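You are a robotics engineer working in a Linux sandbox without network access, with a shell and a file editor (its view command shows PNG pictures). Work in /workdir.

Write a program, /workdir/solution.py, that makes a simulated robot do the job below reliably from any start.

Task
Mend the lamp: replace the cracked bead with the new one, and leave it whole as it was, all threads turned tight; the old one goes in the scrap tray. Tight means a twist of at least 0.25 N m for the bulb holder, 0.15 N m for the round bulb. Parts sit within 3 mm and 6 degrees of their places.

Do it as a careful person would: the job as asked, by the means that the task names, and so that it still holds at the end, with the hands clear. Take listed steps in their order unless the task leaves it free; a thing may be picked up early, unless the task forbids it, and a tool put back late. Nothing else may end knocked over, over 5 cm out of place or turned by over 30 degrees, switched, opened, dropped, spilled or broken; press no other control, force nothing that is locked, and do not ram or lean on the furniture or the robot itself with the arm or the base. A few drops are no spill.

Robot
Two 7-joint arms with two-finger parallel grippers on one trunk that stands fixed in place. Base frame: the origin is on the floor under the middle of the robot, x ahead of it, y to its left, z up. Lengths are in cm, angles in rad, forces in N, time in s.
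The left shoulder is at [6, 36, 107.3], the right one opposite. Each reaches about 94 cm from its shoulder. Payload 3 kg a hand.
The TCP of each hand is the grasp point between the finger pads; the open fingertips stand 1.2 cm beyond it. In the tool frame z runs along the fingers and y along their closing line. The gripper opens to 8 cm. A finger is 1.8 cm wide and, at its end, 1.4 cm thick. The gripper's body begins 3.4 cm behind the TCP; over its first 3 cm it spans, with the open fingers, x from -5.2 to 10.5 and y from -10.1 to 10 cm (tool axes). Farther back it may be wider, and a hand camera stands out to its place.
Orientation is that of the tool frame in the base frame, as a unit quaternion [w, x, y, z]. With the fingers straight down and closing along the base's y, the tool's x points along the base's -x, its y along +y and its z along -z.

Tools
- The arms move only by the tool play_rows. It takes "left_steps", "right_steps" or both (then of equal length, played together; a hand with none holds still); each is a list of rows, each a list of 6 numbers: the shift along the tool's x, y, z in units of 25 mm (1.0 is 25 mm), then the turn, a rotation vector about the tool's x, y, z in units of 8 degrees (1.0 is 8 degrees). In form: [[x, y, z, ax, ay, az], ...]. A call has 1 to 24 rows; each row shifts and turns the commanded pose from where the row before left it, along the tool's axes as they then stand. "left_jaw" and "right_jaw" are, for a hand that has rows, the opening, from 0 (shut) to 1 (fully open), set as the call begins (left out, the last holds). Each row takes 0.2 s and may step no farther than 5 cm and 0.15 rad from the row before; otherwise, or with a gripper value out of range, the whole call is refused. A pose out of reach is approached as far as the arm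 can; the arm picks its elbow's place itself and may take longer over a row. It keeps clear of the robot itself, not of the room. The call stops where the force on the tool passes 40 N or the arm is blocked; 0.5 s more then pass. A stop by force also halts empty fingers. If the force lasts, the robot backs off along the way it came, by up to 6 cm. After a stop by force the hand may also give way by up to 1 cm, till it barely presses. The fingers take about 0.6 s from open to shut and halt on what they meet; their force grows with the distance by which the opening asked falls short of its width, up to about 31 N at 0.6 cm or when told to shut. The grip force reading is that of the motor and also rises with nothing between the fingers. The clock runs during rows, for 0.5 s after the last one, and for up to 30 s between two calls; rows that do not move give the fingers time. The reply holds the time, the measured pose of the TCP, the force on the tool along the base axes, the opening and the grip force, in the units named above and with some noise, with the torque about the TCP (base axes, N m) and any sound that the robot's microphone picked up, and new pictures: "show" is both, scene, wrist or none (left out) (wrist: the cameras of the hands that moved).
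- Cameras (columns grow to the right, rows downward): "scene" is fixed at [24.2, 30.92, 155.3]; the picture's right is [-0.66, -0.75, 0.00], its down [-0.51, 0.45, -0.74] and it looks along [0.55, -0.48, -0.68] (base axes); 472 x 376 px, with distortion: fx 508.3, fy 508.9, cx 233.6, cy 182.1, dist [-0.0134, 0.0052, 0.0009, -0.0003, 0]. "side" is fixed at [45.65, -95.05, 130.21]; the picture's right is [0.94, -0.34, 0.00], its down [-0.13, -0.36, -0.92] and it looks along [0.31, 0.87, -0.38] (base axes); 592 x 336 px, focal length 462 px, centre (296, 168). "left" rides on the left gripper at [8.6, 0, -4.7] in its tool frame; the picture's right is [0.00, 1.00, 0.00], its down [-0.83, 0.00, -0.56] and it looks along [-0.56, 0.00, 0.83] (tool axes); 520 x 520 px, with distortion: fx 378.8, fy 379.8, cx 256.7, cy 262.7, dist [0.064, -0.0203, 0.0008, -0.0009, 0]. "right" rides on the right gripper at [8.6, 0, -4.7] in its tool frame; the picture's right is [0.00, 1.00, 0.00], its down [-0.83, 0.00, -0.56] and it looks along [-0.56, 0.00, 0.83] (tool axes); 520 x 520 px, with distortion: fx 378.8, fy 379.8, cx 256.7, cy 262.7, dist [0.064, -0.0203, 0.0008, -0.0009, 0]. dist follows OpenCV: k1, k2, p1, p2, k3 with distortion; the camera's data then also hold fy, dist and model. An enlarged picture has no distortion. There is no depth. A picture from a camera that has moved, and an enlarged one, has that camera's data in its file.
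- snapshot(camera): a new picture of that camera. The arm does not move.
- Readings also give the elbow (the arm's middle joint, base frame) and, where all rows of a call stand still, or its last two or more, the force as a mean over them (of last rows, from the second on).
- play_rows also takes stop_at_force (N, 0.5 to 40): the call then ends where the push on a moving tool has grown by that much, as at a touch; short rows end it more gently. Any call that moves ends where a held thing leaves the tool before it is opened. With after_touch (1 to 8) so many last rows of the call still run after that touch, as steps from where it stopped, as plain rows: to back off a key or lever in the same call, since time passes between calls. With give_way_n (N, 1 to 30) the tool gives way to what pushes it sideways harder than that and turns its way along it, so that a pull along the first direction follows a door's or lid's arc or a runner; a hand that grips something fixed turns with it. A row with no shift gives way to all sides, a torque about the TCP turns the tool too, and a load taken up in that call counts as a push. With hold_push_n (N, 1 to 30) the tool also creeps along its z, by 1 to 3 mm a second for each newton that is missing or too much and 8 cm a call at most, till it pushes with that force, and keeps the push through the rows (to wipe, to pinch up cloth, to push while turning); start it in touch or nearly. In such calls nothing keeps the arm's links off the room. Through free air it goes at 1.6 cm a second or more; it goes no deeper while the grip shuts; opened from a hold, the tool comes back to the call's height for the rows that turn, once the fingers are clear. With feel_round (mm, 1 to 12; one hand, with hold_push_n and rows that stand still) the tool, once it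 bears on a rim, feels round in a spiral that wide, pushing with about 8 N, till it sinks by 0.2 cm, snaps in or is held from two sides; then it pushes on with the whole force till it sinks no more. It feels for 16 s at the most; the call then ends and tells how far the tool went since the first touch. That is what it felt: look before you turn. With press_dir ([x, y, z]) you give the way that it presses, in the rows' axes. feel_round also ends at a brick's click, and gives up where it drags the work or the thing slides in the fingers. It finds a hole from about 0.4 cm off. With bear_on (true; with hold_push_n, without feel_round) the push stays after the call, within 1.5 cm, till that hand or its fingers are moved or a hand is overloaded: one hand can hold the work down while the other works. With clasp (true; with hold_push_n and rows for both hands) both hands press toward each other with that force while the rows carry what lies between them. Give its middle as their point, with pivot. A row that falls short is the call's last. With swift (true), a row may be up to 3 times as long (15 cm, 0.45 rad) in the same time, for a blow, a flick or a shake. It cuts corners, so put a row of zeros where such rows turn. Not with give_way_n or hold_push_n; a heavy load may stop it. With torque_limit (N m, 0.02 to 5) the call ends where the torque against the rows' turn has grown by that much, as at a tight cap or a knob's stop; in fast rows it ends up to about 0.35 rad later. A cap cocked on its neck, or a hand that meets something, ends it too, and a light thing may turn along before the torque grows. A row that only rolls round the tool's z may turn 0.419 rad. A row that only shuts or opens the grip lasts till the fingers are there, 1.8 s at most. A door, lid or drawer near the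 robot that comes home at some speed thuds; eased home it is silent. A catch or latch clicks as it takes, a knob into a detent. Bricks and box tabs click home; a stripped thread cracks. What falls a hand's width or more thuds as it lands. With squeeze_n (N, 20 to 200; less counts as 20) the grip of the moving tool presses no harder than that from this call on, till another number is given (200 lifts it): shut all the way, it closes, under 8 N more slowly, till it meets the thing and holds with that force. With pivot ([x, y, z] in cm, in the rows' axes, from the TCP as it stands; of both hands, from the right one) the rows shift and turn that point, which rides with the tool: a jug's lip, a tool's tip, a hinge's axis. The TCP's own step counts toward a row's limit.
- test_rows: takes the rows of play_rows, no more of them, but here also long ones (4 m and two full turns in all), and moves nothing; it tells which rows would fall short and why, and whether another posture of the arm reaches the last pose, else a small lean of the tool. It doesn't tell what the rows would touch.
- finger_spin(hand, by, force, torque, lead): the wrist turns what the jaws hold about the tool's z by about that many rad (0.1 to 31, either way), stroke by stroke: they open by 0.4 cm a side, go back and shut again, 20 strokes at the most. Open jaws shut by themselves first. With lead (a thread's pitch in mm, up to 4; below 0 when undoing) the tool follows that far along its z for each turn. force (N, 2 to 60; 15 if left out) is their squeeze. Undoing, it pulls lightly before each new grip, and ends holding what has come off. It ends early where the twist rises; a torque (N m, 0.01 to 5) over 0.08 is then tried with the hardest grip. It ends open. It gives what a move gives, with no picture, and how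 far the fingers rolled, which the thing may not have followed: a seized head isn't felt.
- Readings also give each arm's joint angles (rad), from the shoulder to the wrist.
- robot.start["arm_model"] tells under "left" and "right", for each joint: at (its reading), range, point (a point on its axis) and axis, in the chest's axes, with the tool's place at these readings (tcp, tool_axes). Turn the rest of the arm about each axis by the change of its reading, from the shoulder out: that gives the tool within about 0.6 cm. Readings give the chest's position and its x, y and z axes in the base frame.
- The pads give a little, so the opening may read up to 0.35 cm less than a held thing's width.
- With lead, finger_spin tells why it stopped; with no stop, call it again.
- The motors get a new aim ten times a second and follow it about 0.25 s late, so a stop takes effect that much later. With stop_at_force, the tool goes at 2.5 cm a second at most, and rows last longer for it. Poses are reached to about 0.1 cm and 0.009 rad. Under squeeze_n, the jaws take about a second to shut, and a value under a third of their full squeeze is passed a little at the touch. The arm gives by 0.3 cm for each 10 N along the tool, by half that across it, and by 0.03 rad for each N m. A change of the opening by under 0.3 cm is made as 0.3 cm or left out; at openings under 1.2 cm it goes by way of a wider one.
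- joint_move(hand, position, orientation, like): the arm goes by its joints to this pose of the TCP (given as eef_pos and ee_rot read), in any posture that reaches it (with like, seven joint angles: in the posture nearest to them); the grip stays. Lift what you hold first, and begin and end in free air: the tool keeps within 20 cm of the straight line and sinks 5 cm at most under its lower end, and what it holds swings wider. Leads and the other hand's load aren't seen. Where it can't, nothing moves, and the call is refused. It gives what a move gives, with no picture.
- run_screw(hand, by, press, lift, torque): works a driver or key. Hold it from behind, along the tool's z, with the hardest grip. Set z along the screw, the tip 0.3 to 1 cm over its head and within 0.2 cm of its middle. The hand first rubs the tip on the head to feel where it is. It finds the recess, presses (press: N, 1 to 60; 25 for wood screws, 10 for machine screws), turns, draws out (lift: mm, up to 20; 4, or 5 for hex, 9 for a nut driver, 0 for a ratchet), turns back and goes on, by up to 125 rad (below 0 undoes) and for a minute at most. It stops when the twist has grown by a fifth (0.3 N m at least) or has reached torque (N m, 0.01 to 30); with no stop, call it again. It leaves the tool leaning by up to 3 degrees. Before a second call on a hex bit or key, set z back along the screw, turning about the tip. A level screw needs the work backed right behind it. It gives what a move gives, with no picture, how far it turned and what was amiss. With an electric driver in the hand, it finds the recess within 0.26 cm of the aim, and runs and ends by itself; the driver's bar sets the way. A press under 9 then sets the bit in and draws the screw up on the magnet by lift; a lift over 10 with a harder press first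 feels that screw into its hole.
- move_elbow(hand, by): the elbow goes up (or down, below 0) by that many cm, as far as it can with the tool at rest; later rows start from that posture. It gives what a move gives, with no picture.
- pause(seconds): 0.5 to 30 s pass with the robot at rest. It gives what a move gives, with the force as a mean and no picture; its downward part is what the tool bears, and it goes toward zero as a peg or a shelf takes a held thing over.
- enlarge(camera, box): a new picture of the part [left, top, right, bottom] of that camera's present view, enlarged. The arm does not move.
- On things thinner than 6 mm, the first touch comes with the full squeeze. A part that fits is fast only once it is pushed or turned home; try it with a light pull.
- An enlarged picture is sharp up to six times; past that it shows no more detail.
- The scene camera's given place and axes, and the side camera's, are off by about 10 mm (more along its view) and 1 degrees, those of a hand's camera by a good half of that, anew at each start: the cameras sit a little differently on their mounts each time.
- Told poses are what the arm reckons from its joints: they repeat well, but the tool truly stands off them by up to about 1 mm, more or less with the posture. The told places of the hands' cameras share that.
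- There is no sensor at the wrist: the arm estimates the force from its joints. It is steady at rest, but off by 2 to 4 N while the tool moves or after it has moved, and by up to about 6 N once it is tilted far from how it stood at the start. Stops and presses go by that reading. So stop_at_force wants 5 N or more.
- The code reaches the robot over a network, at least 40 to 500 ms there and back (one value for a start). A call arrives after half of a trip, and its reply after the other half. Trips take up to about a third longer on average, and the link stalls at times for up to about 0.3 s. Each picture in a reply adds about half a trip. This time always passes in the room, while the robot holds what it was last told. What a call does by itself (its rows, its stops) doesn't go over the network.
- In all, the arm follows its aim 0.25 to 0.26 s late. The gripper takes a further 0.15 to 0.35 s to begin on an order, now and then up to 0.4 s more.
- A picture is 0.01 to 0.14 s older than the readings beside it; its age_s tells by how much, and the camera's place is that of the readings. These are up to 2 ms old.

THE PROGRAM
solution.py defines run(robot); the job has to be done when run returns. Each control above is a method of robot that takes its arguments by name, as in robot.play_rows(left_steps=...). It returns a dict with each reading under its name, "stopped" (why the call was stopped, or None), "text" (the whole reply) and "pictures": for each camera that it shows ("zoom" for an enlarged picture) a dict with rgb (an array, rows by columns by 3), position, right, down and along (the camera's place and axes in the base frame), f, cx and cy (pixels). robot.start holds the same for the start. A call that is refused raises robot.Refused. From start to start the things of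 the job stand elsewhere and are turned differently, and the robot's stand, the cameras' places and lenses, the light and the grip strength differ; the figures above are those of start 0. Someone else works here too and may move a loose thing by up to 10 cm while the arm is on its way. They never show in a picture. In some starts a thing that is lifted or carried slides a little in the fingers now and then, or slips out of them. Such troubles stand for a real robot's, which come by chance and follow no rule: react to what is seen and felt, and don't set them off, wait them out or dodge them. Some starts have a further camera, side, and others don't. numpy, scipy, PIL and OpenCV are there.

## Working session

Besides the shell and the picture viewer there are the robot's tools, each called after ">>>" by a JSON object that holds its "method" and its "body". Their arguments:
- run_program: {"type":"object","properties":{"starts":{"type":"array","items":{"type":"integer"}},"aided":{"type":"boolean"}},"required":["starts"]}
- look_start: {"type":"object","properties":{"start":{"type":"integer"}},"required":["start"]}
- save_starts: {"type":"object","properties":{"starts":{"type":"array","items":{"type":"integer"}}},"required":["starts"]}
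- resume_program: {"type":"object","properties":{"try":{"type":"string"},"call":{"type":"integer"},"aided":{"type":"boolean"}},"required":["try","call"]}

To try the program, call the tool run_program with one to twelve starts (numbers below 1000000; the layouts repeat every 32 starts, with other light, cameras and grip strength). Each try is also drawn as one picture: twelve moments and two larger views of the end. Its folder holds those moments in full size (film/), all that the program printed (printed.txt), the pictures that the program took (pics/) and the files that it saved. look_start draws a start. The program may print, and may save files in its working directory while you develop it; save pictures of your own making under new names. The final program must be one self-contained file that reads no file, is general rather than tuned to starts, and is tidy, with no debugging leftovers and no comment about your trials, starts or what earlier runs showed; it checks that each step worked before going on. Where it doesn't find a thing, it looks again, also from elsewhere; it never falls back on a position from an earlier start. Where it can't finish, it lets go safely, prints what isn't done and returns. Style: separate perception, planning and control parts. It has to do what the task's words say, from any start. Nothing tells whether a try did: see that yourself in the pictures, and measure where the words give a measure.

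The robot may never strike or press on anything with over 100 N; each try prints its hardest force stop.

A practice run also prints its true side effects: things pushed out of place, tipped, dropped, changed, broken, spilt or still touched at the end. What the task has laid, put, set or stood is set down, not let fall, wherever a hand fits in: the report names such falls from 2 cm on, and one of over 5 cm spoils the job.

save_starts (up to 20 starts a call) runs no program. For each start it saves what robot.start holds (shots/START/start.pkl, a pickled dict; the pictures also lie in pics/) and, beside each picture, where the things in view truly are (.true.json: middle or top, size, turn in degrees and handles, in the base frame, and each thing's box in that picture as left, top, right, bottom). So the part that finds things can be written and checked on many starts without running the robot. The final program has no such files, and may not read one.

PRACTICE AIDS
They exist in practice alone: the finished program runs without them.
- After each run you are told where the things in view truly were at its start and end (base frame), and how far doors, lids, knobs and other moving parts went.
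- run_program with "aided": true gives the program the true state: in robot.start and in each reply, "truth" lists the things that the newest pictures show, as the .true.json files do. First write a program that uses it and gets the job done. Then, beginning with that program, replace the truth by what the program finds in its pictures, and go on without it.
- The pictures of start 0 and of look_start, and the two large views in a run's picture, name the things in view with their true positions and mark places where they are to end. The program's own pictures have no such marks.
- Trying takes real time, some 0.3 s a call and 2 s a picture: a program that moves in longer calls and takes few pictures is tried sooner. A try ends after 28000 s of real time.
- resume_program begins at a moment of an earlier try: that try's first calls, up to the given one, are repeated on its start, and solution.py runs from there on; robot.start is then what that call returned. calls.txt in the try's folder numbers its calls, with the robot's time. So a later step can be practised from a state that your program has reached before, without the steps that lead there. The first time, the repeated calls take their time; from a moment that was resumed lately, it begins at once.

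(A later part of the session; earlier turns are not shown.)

```bash
cd /workdir && cat src/20_planning.py && cat src/30_control.py
```

```text
# ======================================================================================
# Planning
# ======================================================================================

APPROACH = 5.0              # the hand looks and lines up this far short of a grip
STRETCHED = 0.467           # the elbow's angle when the arm is straight
AMPLE = 2.5                 # clearance beyond which more is no better
FAIR = 1.0                  # clearance under which the other arm is thought of
SCANT = 0.6                 # clearance under which nothing else matters in the choice of a pose
LEAST = 0.1                 # clearance under which a move is not made
PALM = 3.25                 # nothing between the fingers may come farther behind the TCP
RIGHTING = np.radians(66)   # how far a fallen part is turned up at one go
CAMERA, CAMERA_AXIS = np.array([8.6, 0, -4.7]), np.array([-0.56, 0, 0.83])

# Balls (x, y, z, radius in the tool frame) that fill the hand, its camera and the last link.
HAND = np.array([(0, y, -5.6, 2.2) for y in range(-8, 9, 2)]
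                + [(0, y, -9.4, 3.2) for y in (-7, -3.5, 0, 3.5, 7)]
                + [(-3.4, 0, -6.5, 1.8), (9, 0, -5.5, 2.1), (6, 0, -8, 1.4)]
                + [(0, 0, z, 4.6) for z in (-13, -16.5, -20.7, -24.5)])


def finger_balls(opening):
    y = opening / 2
    one = [(x, y + out, 1.2, 0) for x in (-0.9, 0.9) for out in (0, 1.4)]
    one += [(0, y + 1.0, -0.6, 1.1), (0, y + 1.3, -2.3, 1.3)]
    return np.vstack([one, np.array(one) * [1, -1, 1, 1]])


class Kinematics:
    """Foretells an arm's posture along many paths at once."""

    def __init__(self, readings, side):
        model = readings['arm_model'][side]
        chest = np.array(readings['chest axes']).T
        self.rest = np.array(model['at'])
        self.limits = np.array(model['range'])
        self.points = np.array(model['point']) @ chest.T + readings['chest position']
        self.axes = unit(np.array(model['axis']) @ chest.T)
        self.tcp = chest @ model['tcp'] + readings['chest position']
        self.tool = chest @ np.array(model['tool_axes']).T
        self.shoulder = self.points[0]
        self.outward = np.sign(self.shoulder[1])
        self.to_elbow = np.sign(self.axes[4] @ (self.points[3] - self.points[4]))
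        self.to_inside = -self.outward * np.sign(self.axes[5, 1])

    def forward(self, joints):
        """TCP, tool axes, and each joint's point and axis, for rows of joint angles."""
        turn = np.tile(np.eye(3), (len(joints), 1, 1))
        offset = np.zeros((len(joints), 3))
        points, axes = [], []
        for point, axis, angle in zip(self.points, self.axes, (joints - self.rest).T):
            points.append(turn @ point + offset)
            axes.append(turn @ axis)
            turn = turn @ Rotation.from_rotvec(np.outer(angle, axis)).as_matrix()
            offset = points[-1] - turn @ point
        return turn @ self.tcp + offset, turn @ self.tool, np.stack(points, 1), np.stack(axes, 1)

    def follow(self, joints, poses):
        """The joint angles that reach the poses with the least motion, and the cm that remain."""
        wanted = axes_of(poses)
        for _ in range(3):
            tcp, tool, points, axes = self.forward(joints)
            error = np.c_[(poses[:, :3] - tcp) / 100, np.cross(tool, wanted, axis=1).sum(2) / 2]
            columns = np.concatenate([np.cross(axes, tcp[:, None] - points) / 100, axes], 2)
            gram = columns.transpose(0, 2, 1) @ columns + 2e-5 * np.eye(6)
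            step = (columns @ np.linalg.solve(gram, error[..., None]))[..., 0]
            joints = joints + np.clip(step, -0.3, 0.3)
        return joints, 100 * np.linalg.norm(error[:, :3], axis=1)

    def balls(self, joints, fingers):
        """Centres and radii of balls that fill the fingers, the hand and the forearm."""
        tcp, tool, points, axes = self.forward(joints)
        local = np.vstack([fingers, HAND, (0, 6 * self.outward, -12.8, 3.2)])
        centres = tcp[:, None] + local[:, :3] @ tool.transpose(0, 2, 1)
        wrist, back, inward = points[:, 5], self.to_elbow * axes[:, 4], self.to_inside * axes[:, 5]
        arm = [((wrist + tcp - 20.7 * tool[..., 2]) / 2, 5.5), (wrist, 5.5), (wrist + 5 * inward, 5.5)]
        arm += [(wrist + k * back + 8.5 * inward, 4.6) for k in (0, 6, 12, 18)]
        arm += [(wrist + k * back, 6.0) for k in (22, 28, 34, 40)]
        return (np.concatenate([centres, np.stack([c for c, _ in arm], 1)], 1),
                np.r_[local[:, 3], [r for _, r in arm]])


@dataclass
class Plan:
    pose: np.ndarray
    margin: float           # the least clearance or spare reach on the way there


def attitudes(arm, point, pitches=(0,), rolls=(0,)):
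    """Tool poses at a point for every spin that the wrist allows, and these pitches and rolls in degrees.

    A pitch turns the hand about its closing line, the camera going up; a roll tips that line.
    """
    spins = arm.heading(point) + arm.model.outward * np.arange(-3.4, 1.9, 0.2)
    angles = np.stack(np.meshgrid(spins, np.radians(pitches), np.radians(rolls)), -1).reshape(-1, 3)
    return pose_of(np.tile(point[:3], (len(angles), 1)), Rotation.from_euler('ZYX', angles).as_matrix(), angles[:, 0])


class Planner:
    """Chooses poses and places so that the arms reach them and touch nothing on the way."""

    def __init__(self, scene):
        self.scene = scene

    # ---- ways and clearances

    def travel_height(self, held=None):
        return self.scene.lamp_top() + (TOP.grip + 2.8 if held == TOP else 6.0)

    def gate(self, arm):
        """Where the hand comes to the table and leaves it: before the edge, well clear of the left corner."""
        table = self.scene.table
        point = [table.front - 6, min(arm.model.shoulder[1], table.left - 16), self.travel_height() + 6]
        return upright(point, arm.heading(point))

    def route(self, arm, goal):
        """Up, across, and down to just short of the goal (or goals)."""
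        near, height = backed_off(goal, APPROACH), self.travel_height(arm.held)
        first = self.gate(arm) if arm.resting else at_height(arm.aim, max(arm.aim[2], height))
        return [first, at_height(near, np.maximum(height, near[..., 2])), near]

    def leaving(self, arm):
        """The way off the table. The hand comes upright, and unwinds as far as there is room."""
        gate = self.gate(arm)
        goals = attitudes(arm, shifted(gate, -APPROACH * UP))
        return self.route(arm, self.best(arm, goals, arm.width, cost=0.5 * np.abs(goals[:, 5] - gate[5])).pose)

    def columns(self, without):
        """The known things as upright cylinders: x, y, radius, top."""
        found = []
        for part, pose in self.scene.things().items():
            if part is BASE:
                x, y, z = pose[:3]
                found += [(x, y, BASE.radius, z + FOOT_HEIGHT), (x, y, 2.3, z + BASE_SEAT - 1)]
                found += [] if BASE in without else [(x, y, 0.6, z + BASE.height)]
            elif part is not TRAY and part not in without:
                for points in (piece.points for piece in pieces_of(part, pose)):
                    found.append((*points.mean(0)[:2], apart(points, points.mean(0)).max(), points[:, 2].max()))
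        return found

    def distance(self, points, without=()):
        """From points to the nearest thing on or beside the table."""
        table, tray = self.scene.table, self.scene.places.get(TRAY)
        x, y, z = np.moveaxis(points, -1, 0)
        # A drying rack stands against the table's left edge and leans out over its front part.
        gaps = [(table.front + 28.8 - (z - table.level) / 3 - x, table.left + 1.7 - y)]
        gaps += [(np.hypot(x - cx, y - cy) - radius, z - top) for cx, cy, radius, top in self.columns(without)]
        if tray is not None:
            to_wall = (np.abs((points - tray[:3]) @ frame_of(tray))[..., :2] - TRAY_SIZE / 2 + 0.15).max(-1)
            gaps.append((np.abs(to_wall) - 0.15, z - tray[2] - TRAY.height))
        return np.min([table.distance(points)] + [np.hypot(np.maximum(a, 0), np.maximum(b, 0)) for a, b in gaps], axis=0)

    def margins(self, arm, goals, opening, without=()):
        """For each goal, the least clearance or spare reach on the way there."""
        model, fingers = arm.model, finger_balls(opening)
        corners = [np.broadcast_to(p, goals.shape) for p in [arm.aim, *self.route(arm, goals), goals]]
        joints = np.tile(arm.joints, (len(goals), 1))
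        margin = np.full(len(goals), AMPLE)
        for leg, steps in enumerate((6, 12, 4, 3)):
            for share in np.arange(1, steps + 1) / steps:
                joints, short = model.follow(joints, corners[leg] + share * (corners[leg + 1] - corners[leg]))
                if leg == 0:
                    continue
                centres, radii = model.balls(joints, fingers)
                clearance = self.distance(centres, without) - radii
                above = centres[..., 2] - radii - self.scene.table.level
                to_limit = np.minimum(joints - model.limits[:, 0], model.limits[:, 1] - joints).min(1)
                margin = np.min([margin,
                                 clearance[:, :len(fingers)].min(1) * 4,
                                 clearance[:, len(fingers):].min(1),
                                 above[:, len(fingers):].min(1) + 0.7,
                                 (joints[:, 3] - STRETCHED - 0.15) * 9,
                                 (to_limit - 0.08) * 12,
                                 (0.3 - short) * 12], axis=0)
        return margin

    def best(self, arm, goals, opening, without=(), cost=0.0, limit=AMPLE):
        """The best of the goals; plain poses are preferred. The limit caps each goal's margin."""
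        margin = np.minimum(self.margins(arm, goals, opening, without), limit)
        effort = 0.06 * np.abs(goals[:, 5] - arm.aim[5]) + 0.08 * np.abs(goals[:, 5] - arm.heading(goals))
        choice = np.argmax(margin - 10 * np.maximum(SCANT - margin, 0) - effort - 0.3 * tilt_of(goals) - cost)
        return Plan(goals[choice], margin[choice])

    # ---- looking

    def vantage(self, arm, point, taken=(), distances=(30, 38)):
        """A pose from which the camera has the point in its middle, from another side than those taken."""
        poses = attitudes(arm, point, (-20, 0, 20))
        poses = np.vstack([shifted(poses, -axes_of(poses) @ (CAMERA + d * CAMERA_AXIS)) for d in distances])
        poses = poses[poses[:, 2] > self.travel_height(arm.held) - 2]
        alike = sum(np.maximum(1.6 - np.abs(poses[:, 5] - pose[5]), 0) for pose in taken)
        return self.best(arm, poses, 8, cost=alike + 0.03 * np.linalg.norm(poses[:, :3] - point[:3], axis=1))

    # ---- taking

    def rise_for_rod(self, poses):
        """How much higher the hand must be for its palm to clear the rod's tip."""
        along = axes_of(poses)[..., 2]
        behind = ((poses[..., :3] - self.scene.rod_tip()) * along).sum(-1) + 0.45 * np.sin(tilt_of(poses))
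        return np.maximum(behind - PALM, 0) / -along[..., 2]

    def round_part(self, part, place, poses, on_rod):
        """The poses, moved to where the fingers reach well round the part, and how far short of that they stay."""
        poses = np.array(poses)
        poses[..., :3] = point_on(place, part.grip) - axes_of(poses)[..., 2] * (-0.3 if part is TOP else 0.5)
        tips = poses[..., 2, None] + axes_of(poses)[..., 2, :] @ finger_balls(part.width)[[0, 1, 2, 3, 6, 7, 8, 9], :3].T
        rise = np.maximum(solid(part, place)[:, 2].min() + 0.13 + 0.25 * tilt_of(poses) - tips.min(-1), 0)
        if on_rod:
            rise = np.maximum(rise, self.rise_for_rod(poses))
        return shifted(poses, rise[..., None] * UP), rise

    def grips(self, arm, part, place, poses, on_rod):
        """Grips with these attitudes, their costs, and the things that the hand may come close to."""
        poses, rise = self.round_part(part, place, poses, on_rod)
        return poses, 1.2 * rise, (part, BASE, *self.scene.stack) if on_rod else (part,)

    def grip(self, arm, part, for_rod=False):
        """The best grip on a part; for the rod, one in which it can be put on there."""
        scene = self.scene
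        place, on_rod, opening = scene.place(part), part in scene.stack, part.width + 1.6
        if fallen(place):
            return self.righting_grip(arm, part)
        pitches, rolls = (0,) if on_rod and part is not OLD_BEAD else (-15, 0, 15, 30, 44), (0,)
        if part in (NEW_BEAD, OLD_BEAD) and not (on_rod or for_rod):
            pitches, rolls = (*pitches, 53), (-20, -10, 0, 10, 20)
        poses, cost, near = self.grips(arm, part, place, attitudes(arm, place, pitches, rolls), on_rod)
        cost = cost + 2 * np.abs(axes_of(poses)[:, 2, 1]) + (part not in (NEW_BEAD, OLD_BEAD)) * tilt_of(poses)
        limit = AMPLE
        if for_rod:
            there, short, close = self.grips(arm, part, scene.seat(), attitudes(arm, scene.seat(), pitches), True)
            limit = self.margins(arm, there, opening, close).reshape(len(pitches), -1).max(1).repeat(len(poses) // len(pitches))
            cost = cost + 0.7 * short
        return self.best(arm, poses, opening, near, cost, limit)

    def righting_grip(self, arm, part):
        """A grip on a fallen part in which the hand can turn it toward upright, about the closing line."""
        place = self.scene.place(part)
        way = np.arctan2(-place[3], place[4])
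        swing = min(tilt_of(place), RIGHTING)
        angles = np.array([(way + side * np.pi, pitch, 0) for side in range(-3, 4) for pitch in np.radians(np.arange(-30, 64, 6))])
        poses = pose_of(np.zeros((len(angles), 3)), Rotation.from_euler('ZYX', angles).as_matrix(), angles[:, 0])
        afterwards = angles[:, 1] - swing * np.cos(angles[:, 0] - way)
        askew = np.arccos(np.clip(frame_of(poses)[:, :, 2] @ frame_of(place)[:, 2], -1, 1))
        # The palm must keep clear of the top's shade: on the bulb's side of it, or on the holder's.
        least, most = (0, 1.2) if part is TOP else (1.65, 2.2) if part is TOP_BY_HOLDER else (0, 2.2)
        usable = (np.abs(poses[:, 5] - arm.heading(place)) < 3.5) & (askew >= least) & (askew < most)
        usable &= (afterwards > (-0.7 if part is TOP else -0.45)) & (afterwards < 0.9)
        if not usable.any():
            return Plan(place, -np.inf)
        poses, cost, near = self.grips(arm, part, place, poses[usable], False)
        return self.best(arm, poses, part.width + 1.6, near, cost + np.abs(afterwards[usable]))

    def hindrance(self, arm, part):
        """The loose part without which this one could be taken, or None."""
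        places, room = self.scene.places, {}
        for other in {TOP, NEW_BEAD, COLLAR, RING} & set(places) - {part}:
            cleared = replace(self.scene, places={p: pose for p, pose in places.items() if p != other})
            room[other] = Planner(cleared).grip(arm, part).margin
        return max((other for other in room if room[other] > LEAST), key=room.get, default=None)

    # ---- putting

    def placing(self, arm, point, without=()):
        """The best pose that has the held part upright on a point, or as nearly so as it can be turned."""
        tilt = max(arm.taken_at - RIGHTING, 0)
        spins = attitudes(arm, point)[:, 5]
        turns = Rotation.from_rotvec(np.outer(spins - arm.load()[5], UP))
        lean = turns.apply([*unit(arm.load()[3:5]) * tilt, 0])[:, :2]
        places = np.c_[np.tile(point[:3], (len(spins), 1)), lean, spins]
        places[:, 2] += point[2] - solid(arm.held, places[0])[:, 2].min()
        return self.best(arm, arm.tool_for(places), arm.held.width + 1.4, without)

    def mounting(self, arm):
        return self.placing(arm, self.scene.seat(), (BASE, *self.scene.stack))

    def setting_aside(self, arm, users, avoid=()):
        """The best pose that has the held part on a free spot which the given arms reach.

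        The spot keeps its distance from each of the (point, distance) pairs that are to be avoided.
        """
        spots = [s for s in self.free_spots(arm.held, users) if all(apart(s, point) > far for point, far in avoid)]
        plans = []
        for spot in spots[:60:5]:
            plans.append(self.placing(arm, spot))
            if plans[-1].margin > 0.8 * AMPLE:
                break
        return max(plans, key=lambda p: p.margin, default=Plan(arm.aim, -np.inf))

    def discarding(self, arm):
        """The best pose that has the cracked bead on the tray's floor."""
        tray = self.scene.places[TRAY]
        held = arm.held is OLD_BEAD
        middle = axes_of(arm.pose).T @ (point_on(arm.load(), OLD_BEAD.grip) - arm.pose[:3]) if held else 0.5 * UP
        toward = unit((arm.model.shoulder - tray[:3]) * [1, 1, 0])
        poses = attitudes(arm, tray[:3] + UP * (TRAY_FLOOR + 2.0), (-15, 0, 15, 30, 44, 54), (-12, 0, 12))
        poses = shifted(poses, -axes_of(poses) @ middle)
        # A far tray may be reached only with the bead off its middle, or a little short of its floor.
        nearer, higher = np.repeat([(0, 0), (1.2, 0), (1.2, 0.6), (1.2, 1.2)], len(poses), axis=0).T
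        poses = shifted(np.tile(poses, (4, 1)), np.outer(nearer, toward) + np.outer(higher, UP))
        up = axes_of(arm.pose).T @ frame_of(arm.load())[:, 2] if held else -UP
        tipped = np.arccos(np.clip(axes_of(poses)[:, 2] @ up, -1, 1))
        return self.best(arm, poses, OLD_BEAD.width + 0.6, (OLD_BEAD,), 0.4 * nearer + 1.5 * higher + 0.8 * tipped)

    def free_spots(self, part, arms):
        """Free places on the table that these arms reach easily, the handiest first."""
        table, lamp = self.scene.table, self.scene.places[BASE]
        x, y = (g.ravel() for g in np.meshgrid(np.arange(table.front + 6, table.front + 34, 1.5),
                                               np.arange(lamp[1] - 36, table.left - 6, 1.5)))
        spots = np.c_[x, y, np.full(len(x), table.level)]
        room = self.distance(spots + UP, (part,)) - part.radius
        headroom = self.distance(spots + UP * (part.grip + 5), (part,))
        reach = np.max([apart(spots, arm.model.shoulder) for arm in arms], axis=0)
        cost = (0.12 * apart(spots, lamp) + 0.5 * np.maximum(5 - room, 0)
                + 0.5 * np.maximum(11 - headroom, 0) + 0.3 * np.maximum(table.front + 11 - x, 0)
                + 0.3 * np.maximum(y - table.left + 13, 0) + 0.3 * np.maximum(reach - 70, 0))
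        if len(arms) == 1:
            cost += 0.25 * np.maximum(y - lamp[1] + 13, 0)
        # A tall part is kept out from under the forearm's way to the things still to be reached.
        for far in {NEW_BEAD, TRAY} & set(self.scene.places) - {part}:
            way = arms[0].heading(spots) - arms[0].heading(self.scene.places[far])
            cost += 0.05 * part.height * np.maximum(13 - reach * np.abs(way), 0)
        usable = (room > 2.8) & (reach < 78)
        return spots[usable][np.argsort(cost[usable])]


# ======================================================================================
# Control
# ======================================================================================

MAX_ROWS = 24
FIRM = 12.0                 # N: a push that seats a part and is well above the noise of the force reading


class Arm:
    """One arm: its readings, the pose it was last told, what it holds, and its basic moves."""

    def __init__(self, robot, side):
        self.robot, self.side = robot, side
        self.model, self.camera = Kinematics(robot.start, side), Camera()
        self.read(robot.start)
        self.aim = self.pose.copy()
        self.resting = False
        self.held = None
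        self.grasp = None       # the held part's axes and place in the tool frame
        self.taken_at = 0.0     # its tilt when it was taken

    def heading(self, point):
        way = np.asarray(point)[..., :2] - self.model.shoulder[:2]
        return np.arctan2(way[..., 1], way[..., 0])

    def read(self, reply):
        def reading(name):
            return np.array(reply[f'{self.side}_{name}'], float)

        self.reply = reply
        self.joints, self.width = reading('joint angles'), float(reading('width'))
        self.force = reading('mean force' if f'{self.side}_mean force' in reply else 'wrist_force')
        self.twist = reading('moment')[2]
        position, axes = reading('eef_pos'), Rotation.from_quat(np.roll(reading('ee_rot'), -1)).as_matrix()
        self.pose = pose_of(position, axes @ FINGERS_DOWN, self.heading(position) + self.model.outward * self.joints[6])

    # ---- the held part

    def hold(self, part, place):
        """Note that the part is in the fingers and has this pose now."""
        axes = axes_of(self.pose)
        self.held = part
        self.grasp = axes.T @ frame_of(np.r_[place[:5], self.pose[5]]), axes.T @ (place[:3] - self.pose[:3])

    def load(self):
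        """The held part's pose."""
        axes = axes_of(self.pose)
        return pose_of(self.pose[:3] + axes @ self.grasp[1], axes @ self.grasp[0], self.pose[5])

    def tool_for(self, place):
        """The tool's pose (or poses) that has the held part at this one."""
        axes = frame_of(place) @ self.grasp[0].T
        return pose_of(place[..., :3] - axes @ self.grasp[1], axes @ FINGERS_DOWN, place[..., 5])

    def height_to_rest(self, level):
        """The TCP's height at which the held part would touch this level."""
        return self.pose[2] + level - solid(self.held, self.load())[:, 2].min()

    # ---- moves

    def play(self, poses, opening=None, **options):
        """Go through the poses, one to a row. Returns why the call was stopped, if it was."""
        rows, last = [], self.aim
        for pose in poses:
            axes = axes_of(last)
            turn = Rotation.from_matrix(axes.T @ axes_of(pose)).as_rotvec()
            rows.append(np.round(np.r_[axes.T @ (pose - last)[:3] / 2.5, turn / np.radians(8)], 6).tolist())
            last = pose
        if opening is not None:
            options[f'{self.side}_jaw'] = float(np.clip(opening / 8, 0, 1))
        try:
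            self.read(self.robot.play_rows(**{f'{self.side}_steps': rows}, **options))
        except self.robot.Refused as refusal:
            raise Trouble(f'a move of the {self.side} arm was refused: {refusal}') from None
        stopped = self.reply['stopped']
        self.aim = np.array(self.pose if stopped or 'hold_push_n' in options else last)
        if self.held and self.width < self.held.width - 0.9:
            part, self.held = self.held, None
            raise Trouble(f'the {part.name} slipped out of the fingers')
        return stopped

    def move(self, *corners, opening=None):
        """Through free air, easing in and out at each corner."""
        calls, last = [[]], self.aim
        for corner in corners:
            change = corner - last
            rows = max(np.linalg.norm(change[:3]) / 2.8, (np.hypot(*change[3:5]) + abs(change[5])) / 0.09)
            pieces = int(rows // (MAX_ROWS - 1)) + 1
            share = np.arange(1, int(rows / pieces) + 2) / (int(rows / pieces) + 1)
            for piece in range(pieces):
                if len(calls[-1]) + len(share) > MAX_ROWS:
                    calls.append([])
                calls[-1] += list(last + np.outer(piece + share ** 2 * (3 - 2 * share), change) / pieces)
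            last = corner
        self.resting = False
        for poses in calls:
            stopped = self.play(poses, opening)
            if stopped:
                raise Trouble(f'the {self.side} arm was stopped on its way: {stopped}')
        if np.linalg.norm((self.pose - self.aim)[:3]) > 0.4:
            self.aim = self.pose.copy()

    def settle(self, goal, within=0.1):
        """Move to the goal and take out what error is left."""
        self.move(goal)
        for _ in range(2):
            error = (goal - self.pose)[:3]
            if np.linalg.norm(error) > within:
                self.play([shifted(self.aim, error)] * 2)

    def sink_to(self, goal):
        """Come down on the goal, taking out the error without turning back, for friction would bring it in again."""
        self.move(shifted(goal, 1.4 * UP))
        for height in (0.7, 0.0):
            self.play([shifted(goal, height * UP + (self.aim - self.pose)[:3])] * 2)

    def feel_toward(self, goal, step, force=6.0):
        """Go straight to the goal in short steps. True if something was met before it."""
        change = goal - self.aim
        count = int(max(np.linalg.norm(change[:3]) / step, np.linalg.norm(change[3:]) / 0.05)) + 1
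        poses = list(np.linspace(self.aim, goal, count + 1)[1:])
        for first in range(0, count, MAX_ROWS):
            if self.play(poses[first:first + MAX_ROWS], stop_at_force=force):
                return True
        return False

    def lower(self, goal, beyond=0.9):
        """Lower the held part till it bears, at about the goal. Returns how far above that it ended."""
        if self.pose[2] > goal[2] + 1.3:
            self.feel_toward(shifted(goal, UP), 0.3, FIRM)
        for _ in range(4):
            if not self.feel_toward(shifted(goal, -beyond * UP), 0.1, FIRM) or self.pose[2] < goal[2] + 0.3:
                break
        return self.pose[2] - goal[2]

    def nudge(self, by):
        self.play([shifted(self.aim, by)] * 3)

    def set_opening(self, opening):
        self.play([self.aim], opening)

    def shut_on(self, part):
        self.set_opening(0)
        if abs(self.width + 0.2 - part.width) > 0.45:
            raise Trouble(f'the fingers missed the {part.name}')

    def roll(self, angle, rise=0.0, **options):
        """Spin about the fingers' axis, anticlockwise seen from above."""
        goal = self.aim + [0, 0, rise, 0, 0, angle]
        return self.play(np.linspace(self.aim, goal, int(abs(angle) / 0.38) + 2)[1:], **options)

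    def press(self, force, unloaded):
        """Bear down with this force, and with none sideways."""
        for _ in range(8):
            load = self.force - unloaded
            if abs(load[2] - force) < 0.05 * force + 1.9:
                return
            self.nudge([load[0] / 120, load[1] / 120, np.clip((load[2] - force) / 22, -0.4, 0.4)])

    def ease_off(self):
        """Stop bearing down."""
        self.nudge(UP * (self.pose[2] - self.aim[2]))

    def take_view(self):
        self.play([self.aim], show='wrist')
        return View(self.camera, self.reply['pictures'][self.side], self.pose, self.width)
```

```bash
cd /workdir && cat src/40_job.py
```

```text
class Workspace:
    """Brings the arms to the table, one at a time, and lets them look for things."""

    # Views of the lamp for the camera's calibration: x, y, height over the lamp's top, pitch, spin.
    ROUNDS = [(-3, 0, 11, 0, 0), (-5, 0, 6, -0.45, 0), (0, 0, 5, 0, -1.2), (0, 0, 6, 0, 0.4),
              (0, 0, 5, 0, 1.7), (0, 0, 7, 0, 3.0), (-4, 0, 8, 0.4, 3.0)]
    MISTAKABLE = (RING, COLLAR, TOP)    # one view may mislead about where or how these lie

    def __init__(self, robot):
        self.right, self.left = Arm(robot, 'right'), Arm(robot, 'left')
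        self.active = self.right
        self.surveyed = False
        self.scene = Scene(stack=[OLD_BEAD, RING, COLLAR, TOP])
        self.eyes, self.planner = Eyes(self.scene), Planner(self.scene)

    def rest(self, arm):
        """Draw the hand up and back, off the table."""
        if arm.resting:
            return
        x, y, z = arm.model.shoulder
        if self.scene.table:
            way = self.planner.leaving(arm)
        else:
            way = [np.r_[min(arm.aim[0], x + 42), arm.aim[1] + 5 * arm.model.outward, arm.aim[2:]]]
        arm.move(*way, upright([x + 30, 1.25 * y, z + 6]))
        arm.resting = True

    def use(self, arm):
        """Let this arm have the table."""
        if arm is not self.active:
            self.rest(self.active)
            self.active = arm
        if not arm.camera.calibrated:
            views = []
            for _ in range(2):
                views.append(self.look_at(arm, point_on(self.scene.places[BASE], 5), [v.tool for v in views]))
            self.eyes.calibrate(views, 0.1)
            if not arm.camera.calibrated:
                raise Trouble(f'the {arm.side} camera could not be calibrated')

    def travel(self, arm, plan, purpose, opening=None):
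        """To just short of the planned pose."""
        if plan.margin < LEAST:
            raise Trouble(f'there is no room to {purpose}')
        arm.move(*self.planner.route(arm, plan.pose), opening=opening)

    def look(self, arm):
        """A view from where the hand is. It also tells how a held part sits."""
        view = arm.take_view()
        if arm.held:
            arm.hold(arm.held, self.eyes.in_hand(view, arm.held, arm.load()))
            view.foreground += pieces_of(arm.held, arm.load())
        return view

    def look_at(self, arm, point, taken=()):
        plan = self.planner.vantage(arm, point, taken)
        if plan.margin > SCANT:
            arm.move(*self.planner.route(arm, plan.pose)[:2], plan.pose, opening=None if arm.held else 8)
        return self.look(arm)

    def views_round(self, arm, point):
        """Views from where the hand is, then of the point from three sides, then of the whole table."""
        if not arm.resting:
            yield self.look(arm)
        table, taken = self.scene.table, []
        for _ in range(3):
            view = self.look_at(arm, np.r_[point[:2], table.level + 2], taken)
            taken.append(view.tool)
            yield view
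        for y in table.left - np.array([10, 30, 50]):
            for x in table.front + np.array([10, 28]):
                yield self.look_at(arm, np.array([x, y, table.level]))
                yield self.look_at(arm, np.array([x, y, table.level]), [arm.pose])

    def locate(self, arm, part, around=None):
        """Find a thing anew. True if the hand did not have to move for it."""
        if around is None:
            around = self.scene.things().get(part, self.scene.places[BASE])
        for count, view in enumerate(self.views_round(arm, around)):
            if not self.eyes.spot(view, part, around):
                continue
            if part not in self.MISTAKABLE or apart(self.scene.places.get(part, around), around) < 2:
                return count == 0
            if self.confirm(arm, part):
                return False
        if part is not BASE:
            self.scene.forget(part)
        raise Trouble(f'the {part.name} is nowhere to be seen')

    def confirm(self, arm, part):
        """Look from other sides at a part that has turned up in a new place. True if it is seen there again."""
        place, taken = self.scene.place(part), []
        for _ in range(3):
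            taken.append(arm.pose)
            pose = self.eyes.find(self.look_at(arm, place, taken), part, place, 3)
            if pose is not None and apart(point_on(pose, part.grip), point_on(place, part.grip)) < 1.0:
                self.scene.put(part, pose)
                return True
        self.scene.forget(part)
        return False

    def survey(self):
        """Find the lamp, calibrate the right camera on it, find the rest and map the table."""
        arm, scene, eyes = self.right, self.scene, self.eyes
        self.rest(self.left)
        views = []
        for ahead, across in ((46, 2), (46, 32), (40, 17), (40, -14)):
            arm.move(upright(arm.model.shoulder + [ahead, across, 11]), opening=8)
            views.append(self.look(arm))
            if len(views) > 1 and eyes.find_lamp(views):
                break
        else:
            raise Trouble('the lamp is nowhere to be seen')
        for x, y, height, pitch, spin in self.ROUNDS:
            lamp = scene.places[BASE]
            way = Rotation.from_rotvec(UP * arm.heading(lamp))
            frame = (way * Rotation.from_euler('ZY', [spin, pitch])).as_matrix()
            point = np.r_[lamp[:2], scene.lamp_top() + height] + way.apply([x, y, 0])
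            arm.move(pose_of(point, frame, arm.heading(lamp) + spin))
            views.append(self.look(arm))
            eyes.calibrate(views, 1.5)
        if not arm.camera.calibrated:
            raise Trouble('the right camera could not be calibrated')
        eyes.map_table(views)
        for part in (TRAY, NEW_BEAD):
            if not any(eyes.spot(view, part, scene.places[BASE]) for view in views[::-1]):
                self.locate(arm, part)
        eyes.map_table(views)
        self.surveyed = True


class Thread:
    """Turns the lamp's top by its bulb, stroke by stroke."""

    STROKE = np.radians(190)
    FIRST_TURN = np.radians(35)
    STEP = np.radians(8)
    RESERVE = np.radians(100)       # of the turn by which the top came off, so much may have been under load
    RISE = 0.1 / (2 * np.pi)        # cm for each rad
    STEADYING, BRACING = 13, 26     # N: pushes that keep the lamp's foot from sliding and from turning along
    SNUG = 0.25                     # N m: a twist that tells that the top has come to its seat
    # Friction may be part of the twist, so far more is wanted than the task asks; less with each further step.
    TIGHT = (0.52, 0.46, 0.40, 0.34)

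    def __init__(self, space):
        self.space, self.arm, self.scene = space, space.right, space.scene
        self.slack = 0.0            # how far the top is known to turn before it comes to its seat
        self.twist = 0.0            # to which it has been turned tight

    def regrip(self, spin):
        """Open, turn the hand to this spin from its heading and take the bulb. Returns the unloaded force."""
        arm = self.arm
        arm.held = None
        arm.set_opening(TOP.width + 1.2)
        spin += arm.heading(arm.pose)
        arm.roll(spin - arm.aim[5])
        self.space.eyes.follow_base(arm.take_view())
        arm.settle(upright(point_on(self.scene.seat(TOP), TOP.grip - 0.1), spin))
        unloaded = arm.force
        arm.shut_on(TOP)
        return unloaded

    def holds(self, unloaded):
        """Pull lightly: does the top stay down?"""
        arm = self.arm
        arm.press(0, unloaded)
        lifted = shifted(arm.aim, UP)
        for _ in range(3):
            if not arm.feel_toward(lifted, 0.08, 5.5):
                return arm.force[2] - unloaded[2] < -8
            if arm.pose[2] < lifted[2] - 0.75:
                break
        return True

    def undo(self):
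        """Unscrew the top. It ends in the fingers, just off its thread."""
        arm = self.arm
        for _ in range(16):
            unloaded = self.regrip(-0.85)
            arm.hold(TOP, shifted(self.scene.seat(TOP), UP * self.slack * self.RISE))
            arm.press(self.STEADYING, unloaded)
            arm.roll(self.STROKE, self.STROKE * self.RISE)
            if not self.holds(unloaded):
                return
            self.slack += self.STROKE
            arm.press(0, unloaded)
        arm.held = None
        raise Trouble('the bulb holder does not come off')

    def catch(self, unloaded):
        """Give the top, which was just put on, a short turn. True if its thread has caught."""
        self.arm.press(6, unloaded)
        self.arm.roll(-self.FIRST_TURN)
        if not self.holds(unloaded):
            return False
        self.slack -= self.FIRST_TURN
        self.arm.press(0, unloaded)
        return True

    def run_on(self):
        """Screw the top on briskly, as far as its thread is known to run free."""
        arm = self.arm
        while self.slack > self.RESERVE + 0.3:
            unloaded = self.regrip(self.STROKE - 0.85)
            arm.press(self.STEADYING, unloaded)
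            angle, before = min(self.STROKE, self.slack - self.RESERVE), arm.pose[5]
            resisted = arm.roll(-angle, -angle * self.RISE, torque_limit=0.25)
            turned = before - arm.pose[5]
            self.slack = 0.0 if resisted and turned < 0.5 else self.slack - max(turned, 0.1)
            arm.ease_off()

    def turn_by_feel(self, steps):
        """Turn by so many short steps, or till the twist rises. Returns the twist that was on the bulb at the end."""
        arm = self.arm
        arm.press(self.BRACING, self.regrip(2.9))
        twists = [arm.twist]
        for _ in range(steps):
            arm.roll(-self.STEP)
            twists.append(arm.twist)
            if np.mean(twists[-2:]) - np.mean(twists[:-5][-6:] or twists[:1]) > 1.1 * self.SNUG:
                break
        # The reading drifts as the arm moves, so the twist is told by what goes when the fingers let go.
        arm.ease_off()
        arm.set_opening(TOP.width + 1.2)
        return twists[-1] - arm.twist

    def do_up(self):
        """Screw the top on and turn it tight. The twist goes through the bulb, which gets as tight."""
        self.run_on()
        for _ in range(12):
            twist = self.turn_by_feel(30)
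            for wanted in self.TIGHT:
                if twist > wanted:
                    self.twist = twist
                    return
                if twist < self.SNUG:
                    break
                twist = self.turn_by_feel(1)
        raise Trouble('the bulb holder does not get tight')


class Hands:
    """Takes parts and puts them down."""

    ROUND_ABOUT = [(0, 0, 0)] + [(0.26 * np.cos(a), 0.26 * np.sin(a), 0) for a in np.arange(6) * np.pi / 3]

    def __init__(self, space, thread):
        self.space, self.thread = space, thread
        self.scene, self.planner = space.scene, space.planner
        self.part = None            # the one last handled

    def reach_for(self, arm, part, for_rod=False):
        """Bring the open fingers round the part."""
        self.part = part
        for _ in range(5):
            planned = self.scene.place(part)
            plan = self.planner.grip(arm, part, for_rod)
            self.space.travel(arm, plan, f'take the {part.name}', part.width + 1.6)
            stayed = self.space.locate(arm, part)
            error = point_on(self.scene.place(part), part.grip) - point_on(planned, part.grip)
            if np.linalg.norm(error) > 0.8 or np.linalg.norm((self.scene.place(part) - planned)[3:5]) > 0.2:
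                continue
            goal = shifted(plan.pose, error)
            arm.move(*self.planner.route(arm, goal)[2 * stayed:], opening=part.width + 1.6)
            if not (arm.feel_toward(backed_off(goal, 0.8), 0.45, 8) or arm.feel_toward(goal, 0.12, 8)):
                return arm.settle(goal)
            if np.linalg.norm((arm.pose - goal)[:3]) < 0.3:
                return arm.move(at_height(goal, arm.pose[2] + 0.1))
            arm.move(backed_off(goal, APPROACH))
        raise Trouble(f'the fingers did not get round the {part.name}')

    def take(self, arm, part, for_rod=False):
        scene = self.scene
        self.space.use(arm)
        self.reach_for(arm, part, for_rod)
        place = scene.place(part)
        arm.taken_at = tilt_of(place)
        if part is TOP and part in scene.stack:
            self.thread.undo()
        else:
            arm.shut_on(part)
            arm.hold(part, place)
        scene.forget(part)
        self.lift(arm)
        self.space.look(arm)

    def lift(self, arm):
        """Raise the held part off the table, or up over the rod's tip."""
        place, tip = arm.load(), self.scene.rod_tip()
        rise = max(tip[2] + 1.0 - place[2], 0) if apart(place, tip) < 1.0 else 1.5
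        goal = shifted(arm.aim, rise * UP)
        if all(arm.feel_toward(goal, 0.4, 8) for _ in range(2)):
            raise Trouble(f'the {arm.held.name} is stuck')

    def let_go(self, arm, gap=1.4):
        """Open the fingers, draw back, and see where the part is."""
        part, place = arm.held, arm.load()
        arm.held = None
        self.scene.put(part, place)
        arm.set_opening(part.width + gap)
        arm.move(backed_off(arm.aim, APPROACH))
        self.space.locate(arm, part, place)

    def set_aside(self, arm, users, avoid=()):
        """Stand the held part on a free spot that the given arms reach."""
        part, before = arm.held, np.inf
        for _ in range(3):
            plan = self.planner.setting_aside(arm, users, avoid)
            self.space.travel(arm, plan, f'set the {part.name} down')
            self.space.look(arm)
            goal = at_height(plan.pose, arm.height_to_rest(self.scene.table.level))
            arm.move(shifted(goal, 3 * UP))
            early = arm.lower(goal)
            # If it bears as early in a second place, it has slid in the fingers.
            if early < (1.4 if fallen(arm.load()) else 0.6) or abs(early - before) < 0.2:
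                return self.let_go(arm)
            avoid, before = [*avoid, (goal, 6)], early
        raise Trouble(f'something is in the way wherever the {part.name} is to stand')

    def discard(self, arm):
        """Lay the cracked bead in the tray."""
        scene = self.scene
        for _ in range(4):
            planned = scene.places[TRAY]
            plan = self.planner.discarding(arm)
            self.space.travel(arm, Plan(shifted(plan.pose, 3 * UP), plan.margin), 'reach the scrap tray')
            if self.space.locate(arm, TRAY) and apart(scene.places[TRAY], planned) < 1.0:
                goal = shifted(plan.pose, (scene.places[TRAY] - planned)[:3])
                resting = arm.height_to_rest(scene.table.level + TRAY_FLOOR)
                goal[2] = max(goal[2] - 0.35, resting)
                arm.move(shifted(goal, 3 * UP))
                if arm.lower(goal, 0.9 * (goal[2] == resting)) < 0.8:
                    return self.let_go(arm, 0.6)
        raise Trouble('the cracked bead did not go into the scrap tray')

    def thread_on(self, arm):
        """Bring the held part down over the rod's tip, trying round about if it stands on it. True if it went on."""
        tip, unloaded = self.scene.rod_tip(), arm.force
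        over = arm.tool_for(upright(tip + 0.7 * UP, arm.load()[5]))
        for aside in self.ROUND_ABOUT:
            arm.sink_to(shifted(over, aside))
            arm.feel_toward(shifted(arm.aim, -2.0 * UP), 0.1, FIRM)
            if arm.load()[2] < tip[2] - 0.26:
                return arm.held is not TOP or self.thread.catch(unloaded)
            self.lift(arm)
        return False

    def put_on_rod(self, arm):
        scene, part = self.scene, arm.held
        for _ in range(4):
            plan = self.planner.mounting(arm)
            over = shifted(plan.pose, UP * (scene.rod_tip()[2] + 0.8 - scene.seat()[2]))
            self.space.travel(arm, Plan(over, plan.margin), f'put the {part.name} on the rod')
            if self.space.locate(arm, BASE) and self.thread_on(arm):
                break
        else:
            raise Trouble(f'the {part.name} did not find the rod')
        if part is not TOP:
            seated = shifted(arm.aim, UP * (scene.seat()[2] - arm.load()[2]))
            short = self.planner.rise_for_rod(shifted(seated, -0.5 * UP))
            if arm.lower(shifted(seated, UP * max(short - 0.5, 0)), max(0.5 - short, 0)) > 0.6:
                raise Trouble(f'the {part.name} did not go down to its seat')
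        self.let_go(arm)

    def recover(self):
        """After a mishap: put down what is held, draw back, and find the part again."""
        arm, scene, part = self.space.active, self.scene, self.part
        if arm.held:
            try:
                self.lift(arm)
                return self.set_aside(arm, [arm])
            except Trouble:
                if arm.held:
                    arm.feel_toward(at_height(arm.aim, scene.table.level + 1.3), 0.2, 6)
                    arm.held = None
        if part is not None and not arm.resting:
            fell = upright(arm.pose)
            arm.set_opening(max(arm.width + 0.6, part.width + 1.6))
            arm.move(backed_off(arm.aim, APPROACH))
            self.space.locate(arm, part, scene.things().get(part, fell))


class Job:
    """Decides from the state of the lamp what is to be done next."""

    MENDED = [NEW_BEAD, RING, COLLAR, TOP]
    MOST_STEPS = 40

    def __init__(self, robot):
        self.space = Workspace(robot)
        self.thread = Thread(self.space)
        self.hands = Hands(self.space, self.thread)
        self.scene, self.planner = self.space.scene, self.space.planner
        self.right, self.left = self.space.right, self.space.left
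        self.checked = False

    def scrapped(self):
        place = self.scene.places.get(OLD_BEAD)
        return place is not None and self.scene.in_tray(place)

    def next_step(self):
        """What is to be done next, in words and as a function; None when the job is done."""
        scene, stack = self.scene, self.scene.stack
        if not self.space.surveyed:
            return 'finding the things', self.space.survey
        for part in (*self.MENDED, OLD_BEAD, TRAY):
            if scene.place(part) is None:
                return f'finding the {part.name}', lambda: self.search(part)
        if stack != self.MENDED[:len(stack)] and stack[-1] is not OLD_BEAD:
            return f'taking the {stack[-1].name} off', lambda: self.move_aside(self.right, stack[-1], [self.right])
        if not self.scrapped():
            return 'putting the cracked bead in the scrap tray', self.scrap
        if stack != self.MENDED:
            part = self.MENDED[len(stack)]
            return f'putting the {part.name} on', lambda: self.mount(part)
        if not self.thread.twist:
            return 'turning the top tight', self.tighten
        return None if self.checked else ('the last check', self.check)

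    def move_aside(self, arm, part, users, avoid=()):
        self.hands.take(arm, part)
        self.hands.set_aside(arm, users, avoid)

    def make_room(self, part):
        """Move away what keeps the hand from a part."""
        other = self.planner.hindrance(self.right, part)
        if other is None:
            raise Trouble(f'there is no room to take the {part.name}')
        self.move_aside(self.right, other, [self.right], [(self.scene.place(part), 16)])

    def search(self, part):
        """Look again for a lost part. It may have rolled under the shade, so a top that stands aside is moved."""
        top = self.scene.places.get(TOP)
        if top is not None and not fallen(top):
            self.move_aside(self.right, TOP, [self.right], [(top, 12)])
        self.space.locate(self.space.active, part, top)

    def abler(self, plan_for):
        """The arm with more room for something, the right one if it has enough, and its margin."""
        right = plan_for(self.right).margin
        left = plan_for(self.left).margin if right < FAIR else -np.inf
        return (self.left, left) if left > right else (self.right, right)

    def scrap(self):
        giver, _ = self.abler(self.planner.discarding)
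        if OLD_BEAD in self.scene.stack:
            taker = self.right
        elif self.planner.grip(giver, OLD_BEAD).margin > SCANT:
            taker = giver
        else:
            taker, margin = self.abler(lambda arm: self.planner.grip(arm, OLD_BEAD))
            if margin < LEAST:
                return self.make_room(OLD_BEAD)
        self.hands.take(taker, OLD_BEAD)
        if taker is giver:
            self.hands.discard(giver)
        else:
            self.hands.set_aside(taker, [self.right, self.left])

    def mount(self, part):
        place = self.scene.place(part)
        if part is TOP and upturned(place):
            part = TOP_BY_HOLDER
        direct = -np.inf if fallen(place) else self.planner.grip(self.right, part, for_rod=True).margin
        if direct < FAIR:
            arm, margin = self.abler(lambda arm: self.planner.grip(arm, part))
            if max(margin, direct) < LEAST:
                return self.make_room(part)
            if margin > direct + 0.4:
                return self.move_aside(arm, part, [self.right] if arm is self.right else [self.right, self.left])
        self.hands.take(self.right, part, for_rod=True)
        self.hands.put_on_rod(self.right)

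    def tighten(self):
        arm = self.right
        self.space.use(arm)
        self.hands.reach_for(arm, TOP)
        self.thread.do_up()
        arm.move(backed_off(arm.aim, APPROACH))

    def check(self):
        """See that the top is right down on the collar."""
        arm, scene = self.right, self.scene
        self.space.use(arm)
        for view in self.space.views_round(arm, scene.places[BASE]):
            top = self.space.eyes.follow_base(view) and self.space.eyes.on_rod(view, TOP)
            if isinstance(top, np.ndarray):
                break
        else:
            raise Trouble('the lamp is not seen whole')
        if top[2] > scene.seat(TOP)[2] + 0.25:
            self.thread.twist = 0.0
            raise Trouble('the top is not right down on the collar')
        self.checked = True

    def run(self):
        """Work till the job is done or too much has gone wrong. Returns what is left undone, or None."""
        mishaps = []
        for _ in range(self.MOST_STEPS):
            step = self.next_step()
            if step is None or mishaps and mishaps.count(mishaps[-1]) > 3:
                break
            try:
                step[1]()
            except Trouble as trouble:
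                mishaps.append(str(trouble))
                print(f'Trouble with {step[0]}: {trouble}.')
                try:
                    self.hands.recover()
                except Trouble as further:
                    print(f'Trouble in recovering: {further}.')
        step = self.next_step()
        return step and step[0]


def run(robot):
    job = Job(robot)
    undone = job.run()
    try:
        job.space.rest(job.space.active)
    except Trouble as trouble:
        print(f'The hand could not be drawn back: {trouble}')
    if undone:
        print(f'The lamp is not mended: the work stopped at {undone}.')
    else:
        print(f'The lamp is mended, tight to {job.thread.twist:.2f} N m, and the cracked bead is in the scrap tray.')
```

```bash
cd /workdir && ls runs | tail -14; ls runs/027_start1007; cat runs/027_start1007/printed.txt | tail -8 | cut -c1-260; ls runs/027_start1007/*.txt; cat dev/tight2.py; cat dev/hooks.py | head -80
```

```text
026_start7
026_start8
027_start1001
027_start1002
027_start1003
027_start1004
027_start1005
027_start1006
027_start1007
027_start1009
027_start1010
027_start1011
027_start16
027_start20
calls.txt
film
film.png
index.jsonl
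log.txt
pics
printed.txt
solution.py
The lamp is mended, tight to 0.82 N m, and the cracked bead is in the scrap tray.
runs/027_start1007/calls.txt
runs/027_start1007/log.txt
runs/027_start1007/printed.txt
import sys,re,glob
for R in sys.argv[1:]:
  for d in sorted(glob.glob(f'/workdir/runs/{R}_start*'),key=lambda d:int(d.split('start')[1])):
    L=open(d+'/log.txt').read().split('\n')
    g=lambda l,k:float(re.search(k+r' (-?[\d.]+)',l).group(1))
    it=[i for i,l in enumerate(L) if l.startswith('> tighten')]
    if not it: continue
    idx=max(i for i,l in enumerate(L[:it[-1]]) if l.startswith('> holds'))
    entry=g([l for l in L[:idx] if ' hold ' in l][-2],' hold'); out=[]
    for i,l in enumerate(L):
        if l.startswith('> turn_by_feel'): a=i
        if l.startswith('< turn_by_feel'):
            S=[x for x in L[a:i] if ' hold ' in x]
            out.append('n%d %d deg %s (foot %d)'%(len(S),-((g(S[-1],' hold')-entry+180)%360-180),l.split('=')[1].strip(),g(S[-1],'foot')-g(S[0],'foot')))
    tq=sum('torque grew' in l for l in L)
    print(d.split('/')[-1][4:].ljust(8),'tq',tq,' | '.join(out))


import builtins as _b, json as _json, functools as _ft, traceback as _tb, time as _time
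np.set_printoptions(precision=2,suppress=True,linewidth=200)
_LOG=open('log.txt','w'); _IDX=open('index.jsonl','w')
TRUE_NAME={NEW_BEAD:'new bead',OLD_BEAD:'cracked bead',RING:'brass ring',COLLAR:'black collar',TOP:'bulb holder',BASE:'orange bead',TRAY:'scrap'}
def log(*a): _b.print(*a,file=_LOG,flush=True)
class DEV:
    truth={}; label=[]; n=0; t=0; last={}; job=None; before=[]
def _fmt(a):
    if isinstance(a,Part): return a.name
    if isinstance(a,Arm): return a.side
    if isinstance(a,Plan): return f'Plan({a.pose} m{a.margin:.1f})'
    if isinstance(a,Sighting): return f'Sight({a.pose} shown {a.shown:.2f} sup {a.support:.2f})'
    if isinstance(a,View): return 'view'
    if isinstance(a,np.ndarray): return str(a) if a.size<10 else f'<{a.shape}>'
    if isinstance(a,(float,np.floating)): return '%.2f'%a
    if isinstance(a,(list,tuple,set)): return '('+', '.join(_fmt(x) for x in list(a)[:4])+')'
    return 'fn' if callable(a) else str(a)[:60]
def _truth(o):
    T=o.get('truth',[]); ob=[t for t in T if t['name']=='orange bead']
    if ob: DEV.truth['orange bead']=ob[0]
    for t in T:
        if t['name']=='brass ring' and ('orange bead' not in DEV.truth or abs(t['centre'][2]-80.1)<0.15 and apart(t['centre'],DEV.truth['orange bead']['centre'])<1): continue
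        old=DEV.truth.get(t['name']); DEV.truth[t['name']]=t; c=lambda t:np.array(t.get('centre',t.get('top')))
        if old and t['name'] in('lamp leaflet','bulb stand','scrap') and np.linalg.norm(c(t)-c(old))>.25: log('   MOVED',t['name'],c(old),'->',c(t))
def _true(part):
    t=DEV.truth.get(TRUE_NAME[part])
    if t is None: return None
    return np.array([*t['top'][:2],74.]) if part is TRAY else np.array([*t['centre'][:2],74.]) if part is BASE else np.array(t['centre'])
def _err(part,pose):
    t=_true(part)
    if t is None or pose is None: return ''
    return 'ERR %s tilt %d/%s'%(point_on(pose,0 if part in(TRAY,BASE) else 1.7 if part is TOP else part.height/2)-t,np.degrees(tilt_of(pose)),DEV.truth[TRUE_NAME[part]].get('tilt'))
class Spy:
    def __init__(s,r): s.r=r; s.start=r.start; s.Refused=r.Refused; _truth(r.start); DEV.last=r.start
    def __getattr__(s,name):
        f=getattr(s.r,name)
        def g(**k):
            for h in DEV.before: h(s.r,k)
            o=f(**k); DEV.n+=1; _truth(o)
            if 'right_eef_pos' in o:
                DEV.last=o; DEV.t=o['time']; h='left' if 'left_steps' in k or k.get('hand')=='left' else 'right'
                ex=[l for l in o['text'].split('\n') if not l.startswith(('left','right','chest','time','picture','Picture'))]
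                now={t['name']:t for t in o.get('truth',[])}; hb=''
                if 'bulb holder' in now and 'marble lamp foot' in now and 87<now['bulb holder']['centre'][2]<89 and 92<o['right_eef_pos'][2]<94.5:
                    hb=' foot %d hold %d z%.1f'%(now['marble lamp foot']['yaw'],(now['bulb holder']['yaw']-now['marble lamp foot']['yaw']+180)%360-180,now['bulb holder']['foot_top_z'][0])
                log(f"      [{DEV.n}] {DEV.t:.1f} {h[0]} n{len(k.get(h+'_steps',[]))}",' '.join(f'{a}={_fmt(b)}' for a,b in k.items() if 'steps' not in a),np.array(o[h+'_eef_pos']),'F',np.array(o.get(h+'_mean force',o[h+'_wrist_force'])).round(1),'M',o[h+'_moment'][2],'w',o[h+'_width'],'q4 %.2f q7 %.2f'%(o[h+'_joint angles'][3],o[h+'_joint angles'][6])+hb,*(e[:130] for e in ex if 'show' not in k))
            for cam,p in (o.get('pictures') or {}).items():
                J=DEV.job; a=getattr(J,cam) if cam in("left","right") else None
                _IDX.write(_json.dumps(dict(n=DEV.n,label=' / '.join(DEV.label),cam=cam,truth=DEV.truth,read={x:b for x,b in DEV.last.items() if x.startswith(('left','right'))},
                    state=dict(places={p.name:v.tolist() for p,v in J.scene.places.items()},stack=[p.name for p in J.scene.stack],held=a and a.held and [a.held.name,a.load().tolist()],mount=a and a.camera.mount.tolist(),grey=a and a.camera.grey is not None and a.camera.grey.tolist())))+'\n'); _IDX.flush()
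            return o
        return g
def _trace(cls,*names,quiet=False):
    for n in names:
        def wrap(f,n=n):
            @_ft.wraps(f)
            def g(self,*a,**k):
                head=' '.join([n,*map(_fmt,a)]); t=_time.process_time()
                if not quiet: log('>',head)
                DEV.label.append(' '.join([n,*(x.name for x in a if isinstance(x,Part))]))
                try: r=f(self,*a,**k)
                except Exception as e: log(f'! {n}',type(e).__name__,e); raise
                finally: DEV.label.pop()
                ex=''
                if n=='spot': ex=('ROD ' if a[1] in self.scene.stack else '')+f'{self.scene.place(a[1])} '+_err(a[1],self.scene.place(a[1]))
                if n=='in_hand': ex='shift %s '%(r-a[2])[:3]+_err(a[1],r)
                if n=='follow_base': ex=_err(BASE,self.scene.places[BASE])
                if n=='calibrate': ex=f'{a[0][0].camera.mount[:3]} {np.degrees(a[0][0].camera.mount[3:])} {a[0][0].camera.calibrated} '+_err(BASE,self.scene.places[BASE])
                if r is not None or quiet: log('<',head if quiet else n,'=',_fmt(r),ex,'cpu %.1f'%(_time.process_time()-t) if _time.process_time()-t>1 else '')
                return r
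            return g
        setattr(cls,n,wrap(getattr(cls,n)))
_trace(Job,'make_room','move_aside','scrap','mount','tighten','check')
_trace(Hands,'reach_for','take','lift','let_go','set_aside','discard','thread_on','put_on_rod','recover')
_trace(Thread,'holds','undo','do_up','turn_by_feel')
_trace(Workspace,'confirm','rest','look_at','locate','survey')
_trace(Eyes,'find_lamp','calibrate','spot','in_hand','follow_base',quiet=True)
_trace(Planner,'grip','mounting','setting_aside','discarding','vantage',quiet=True)
```

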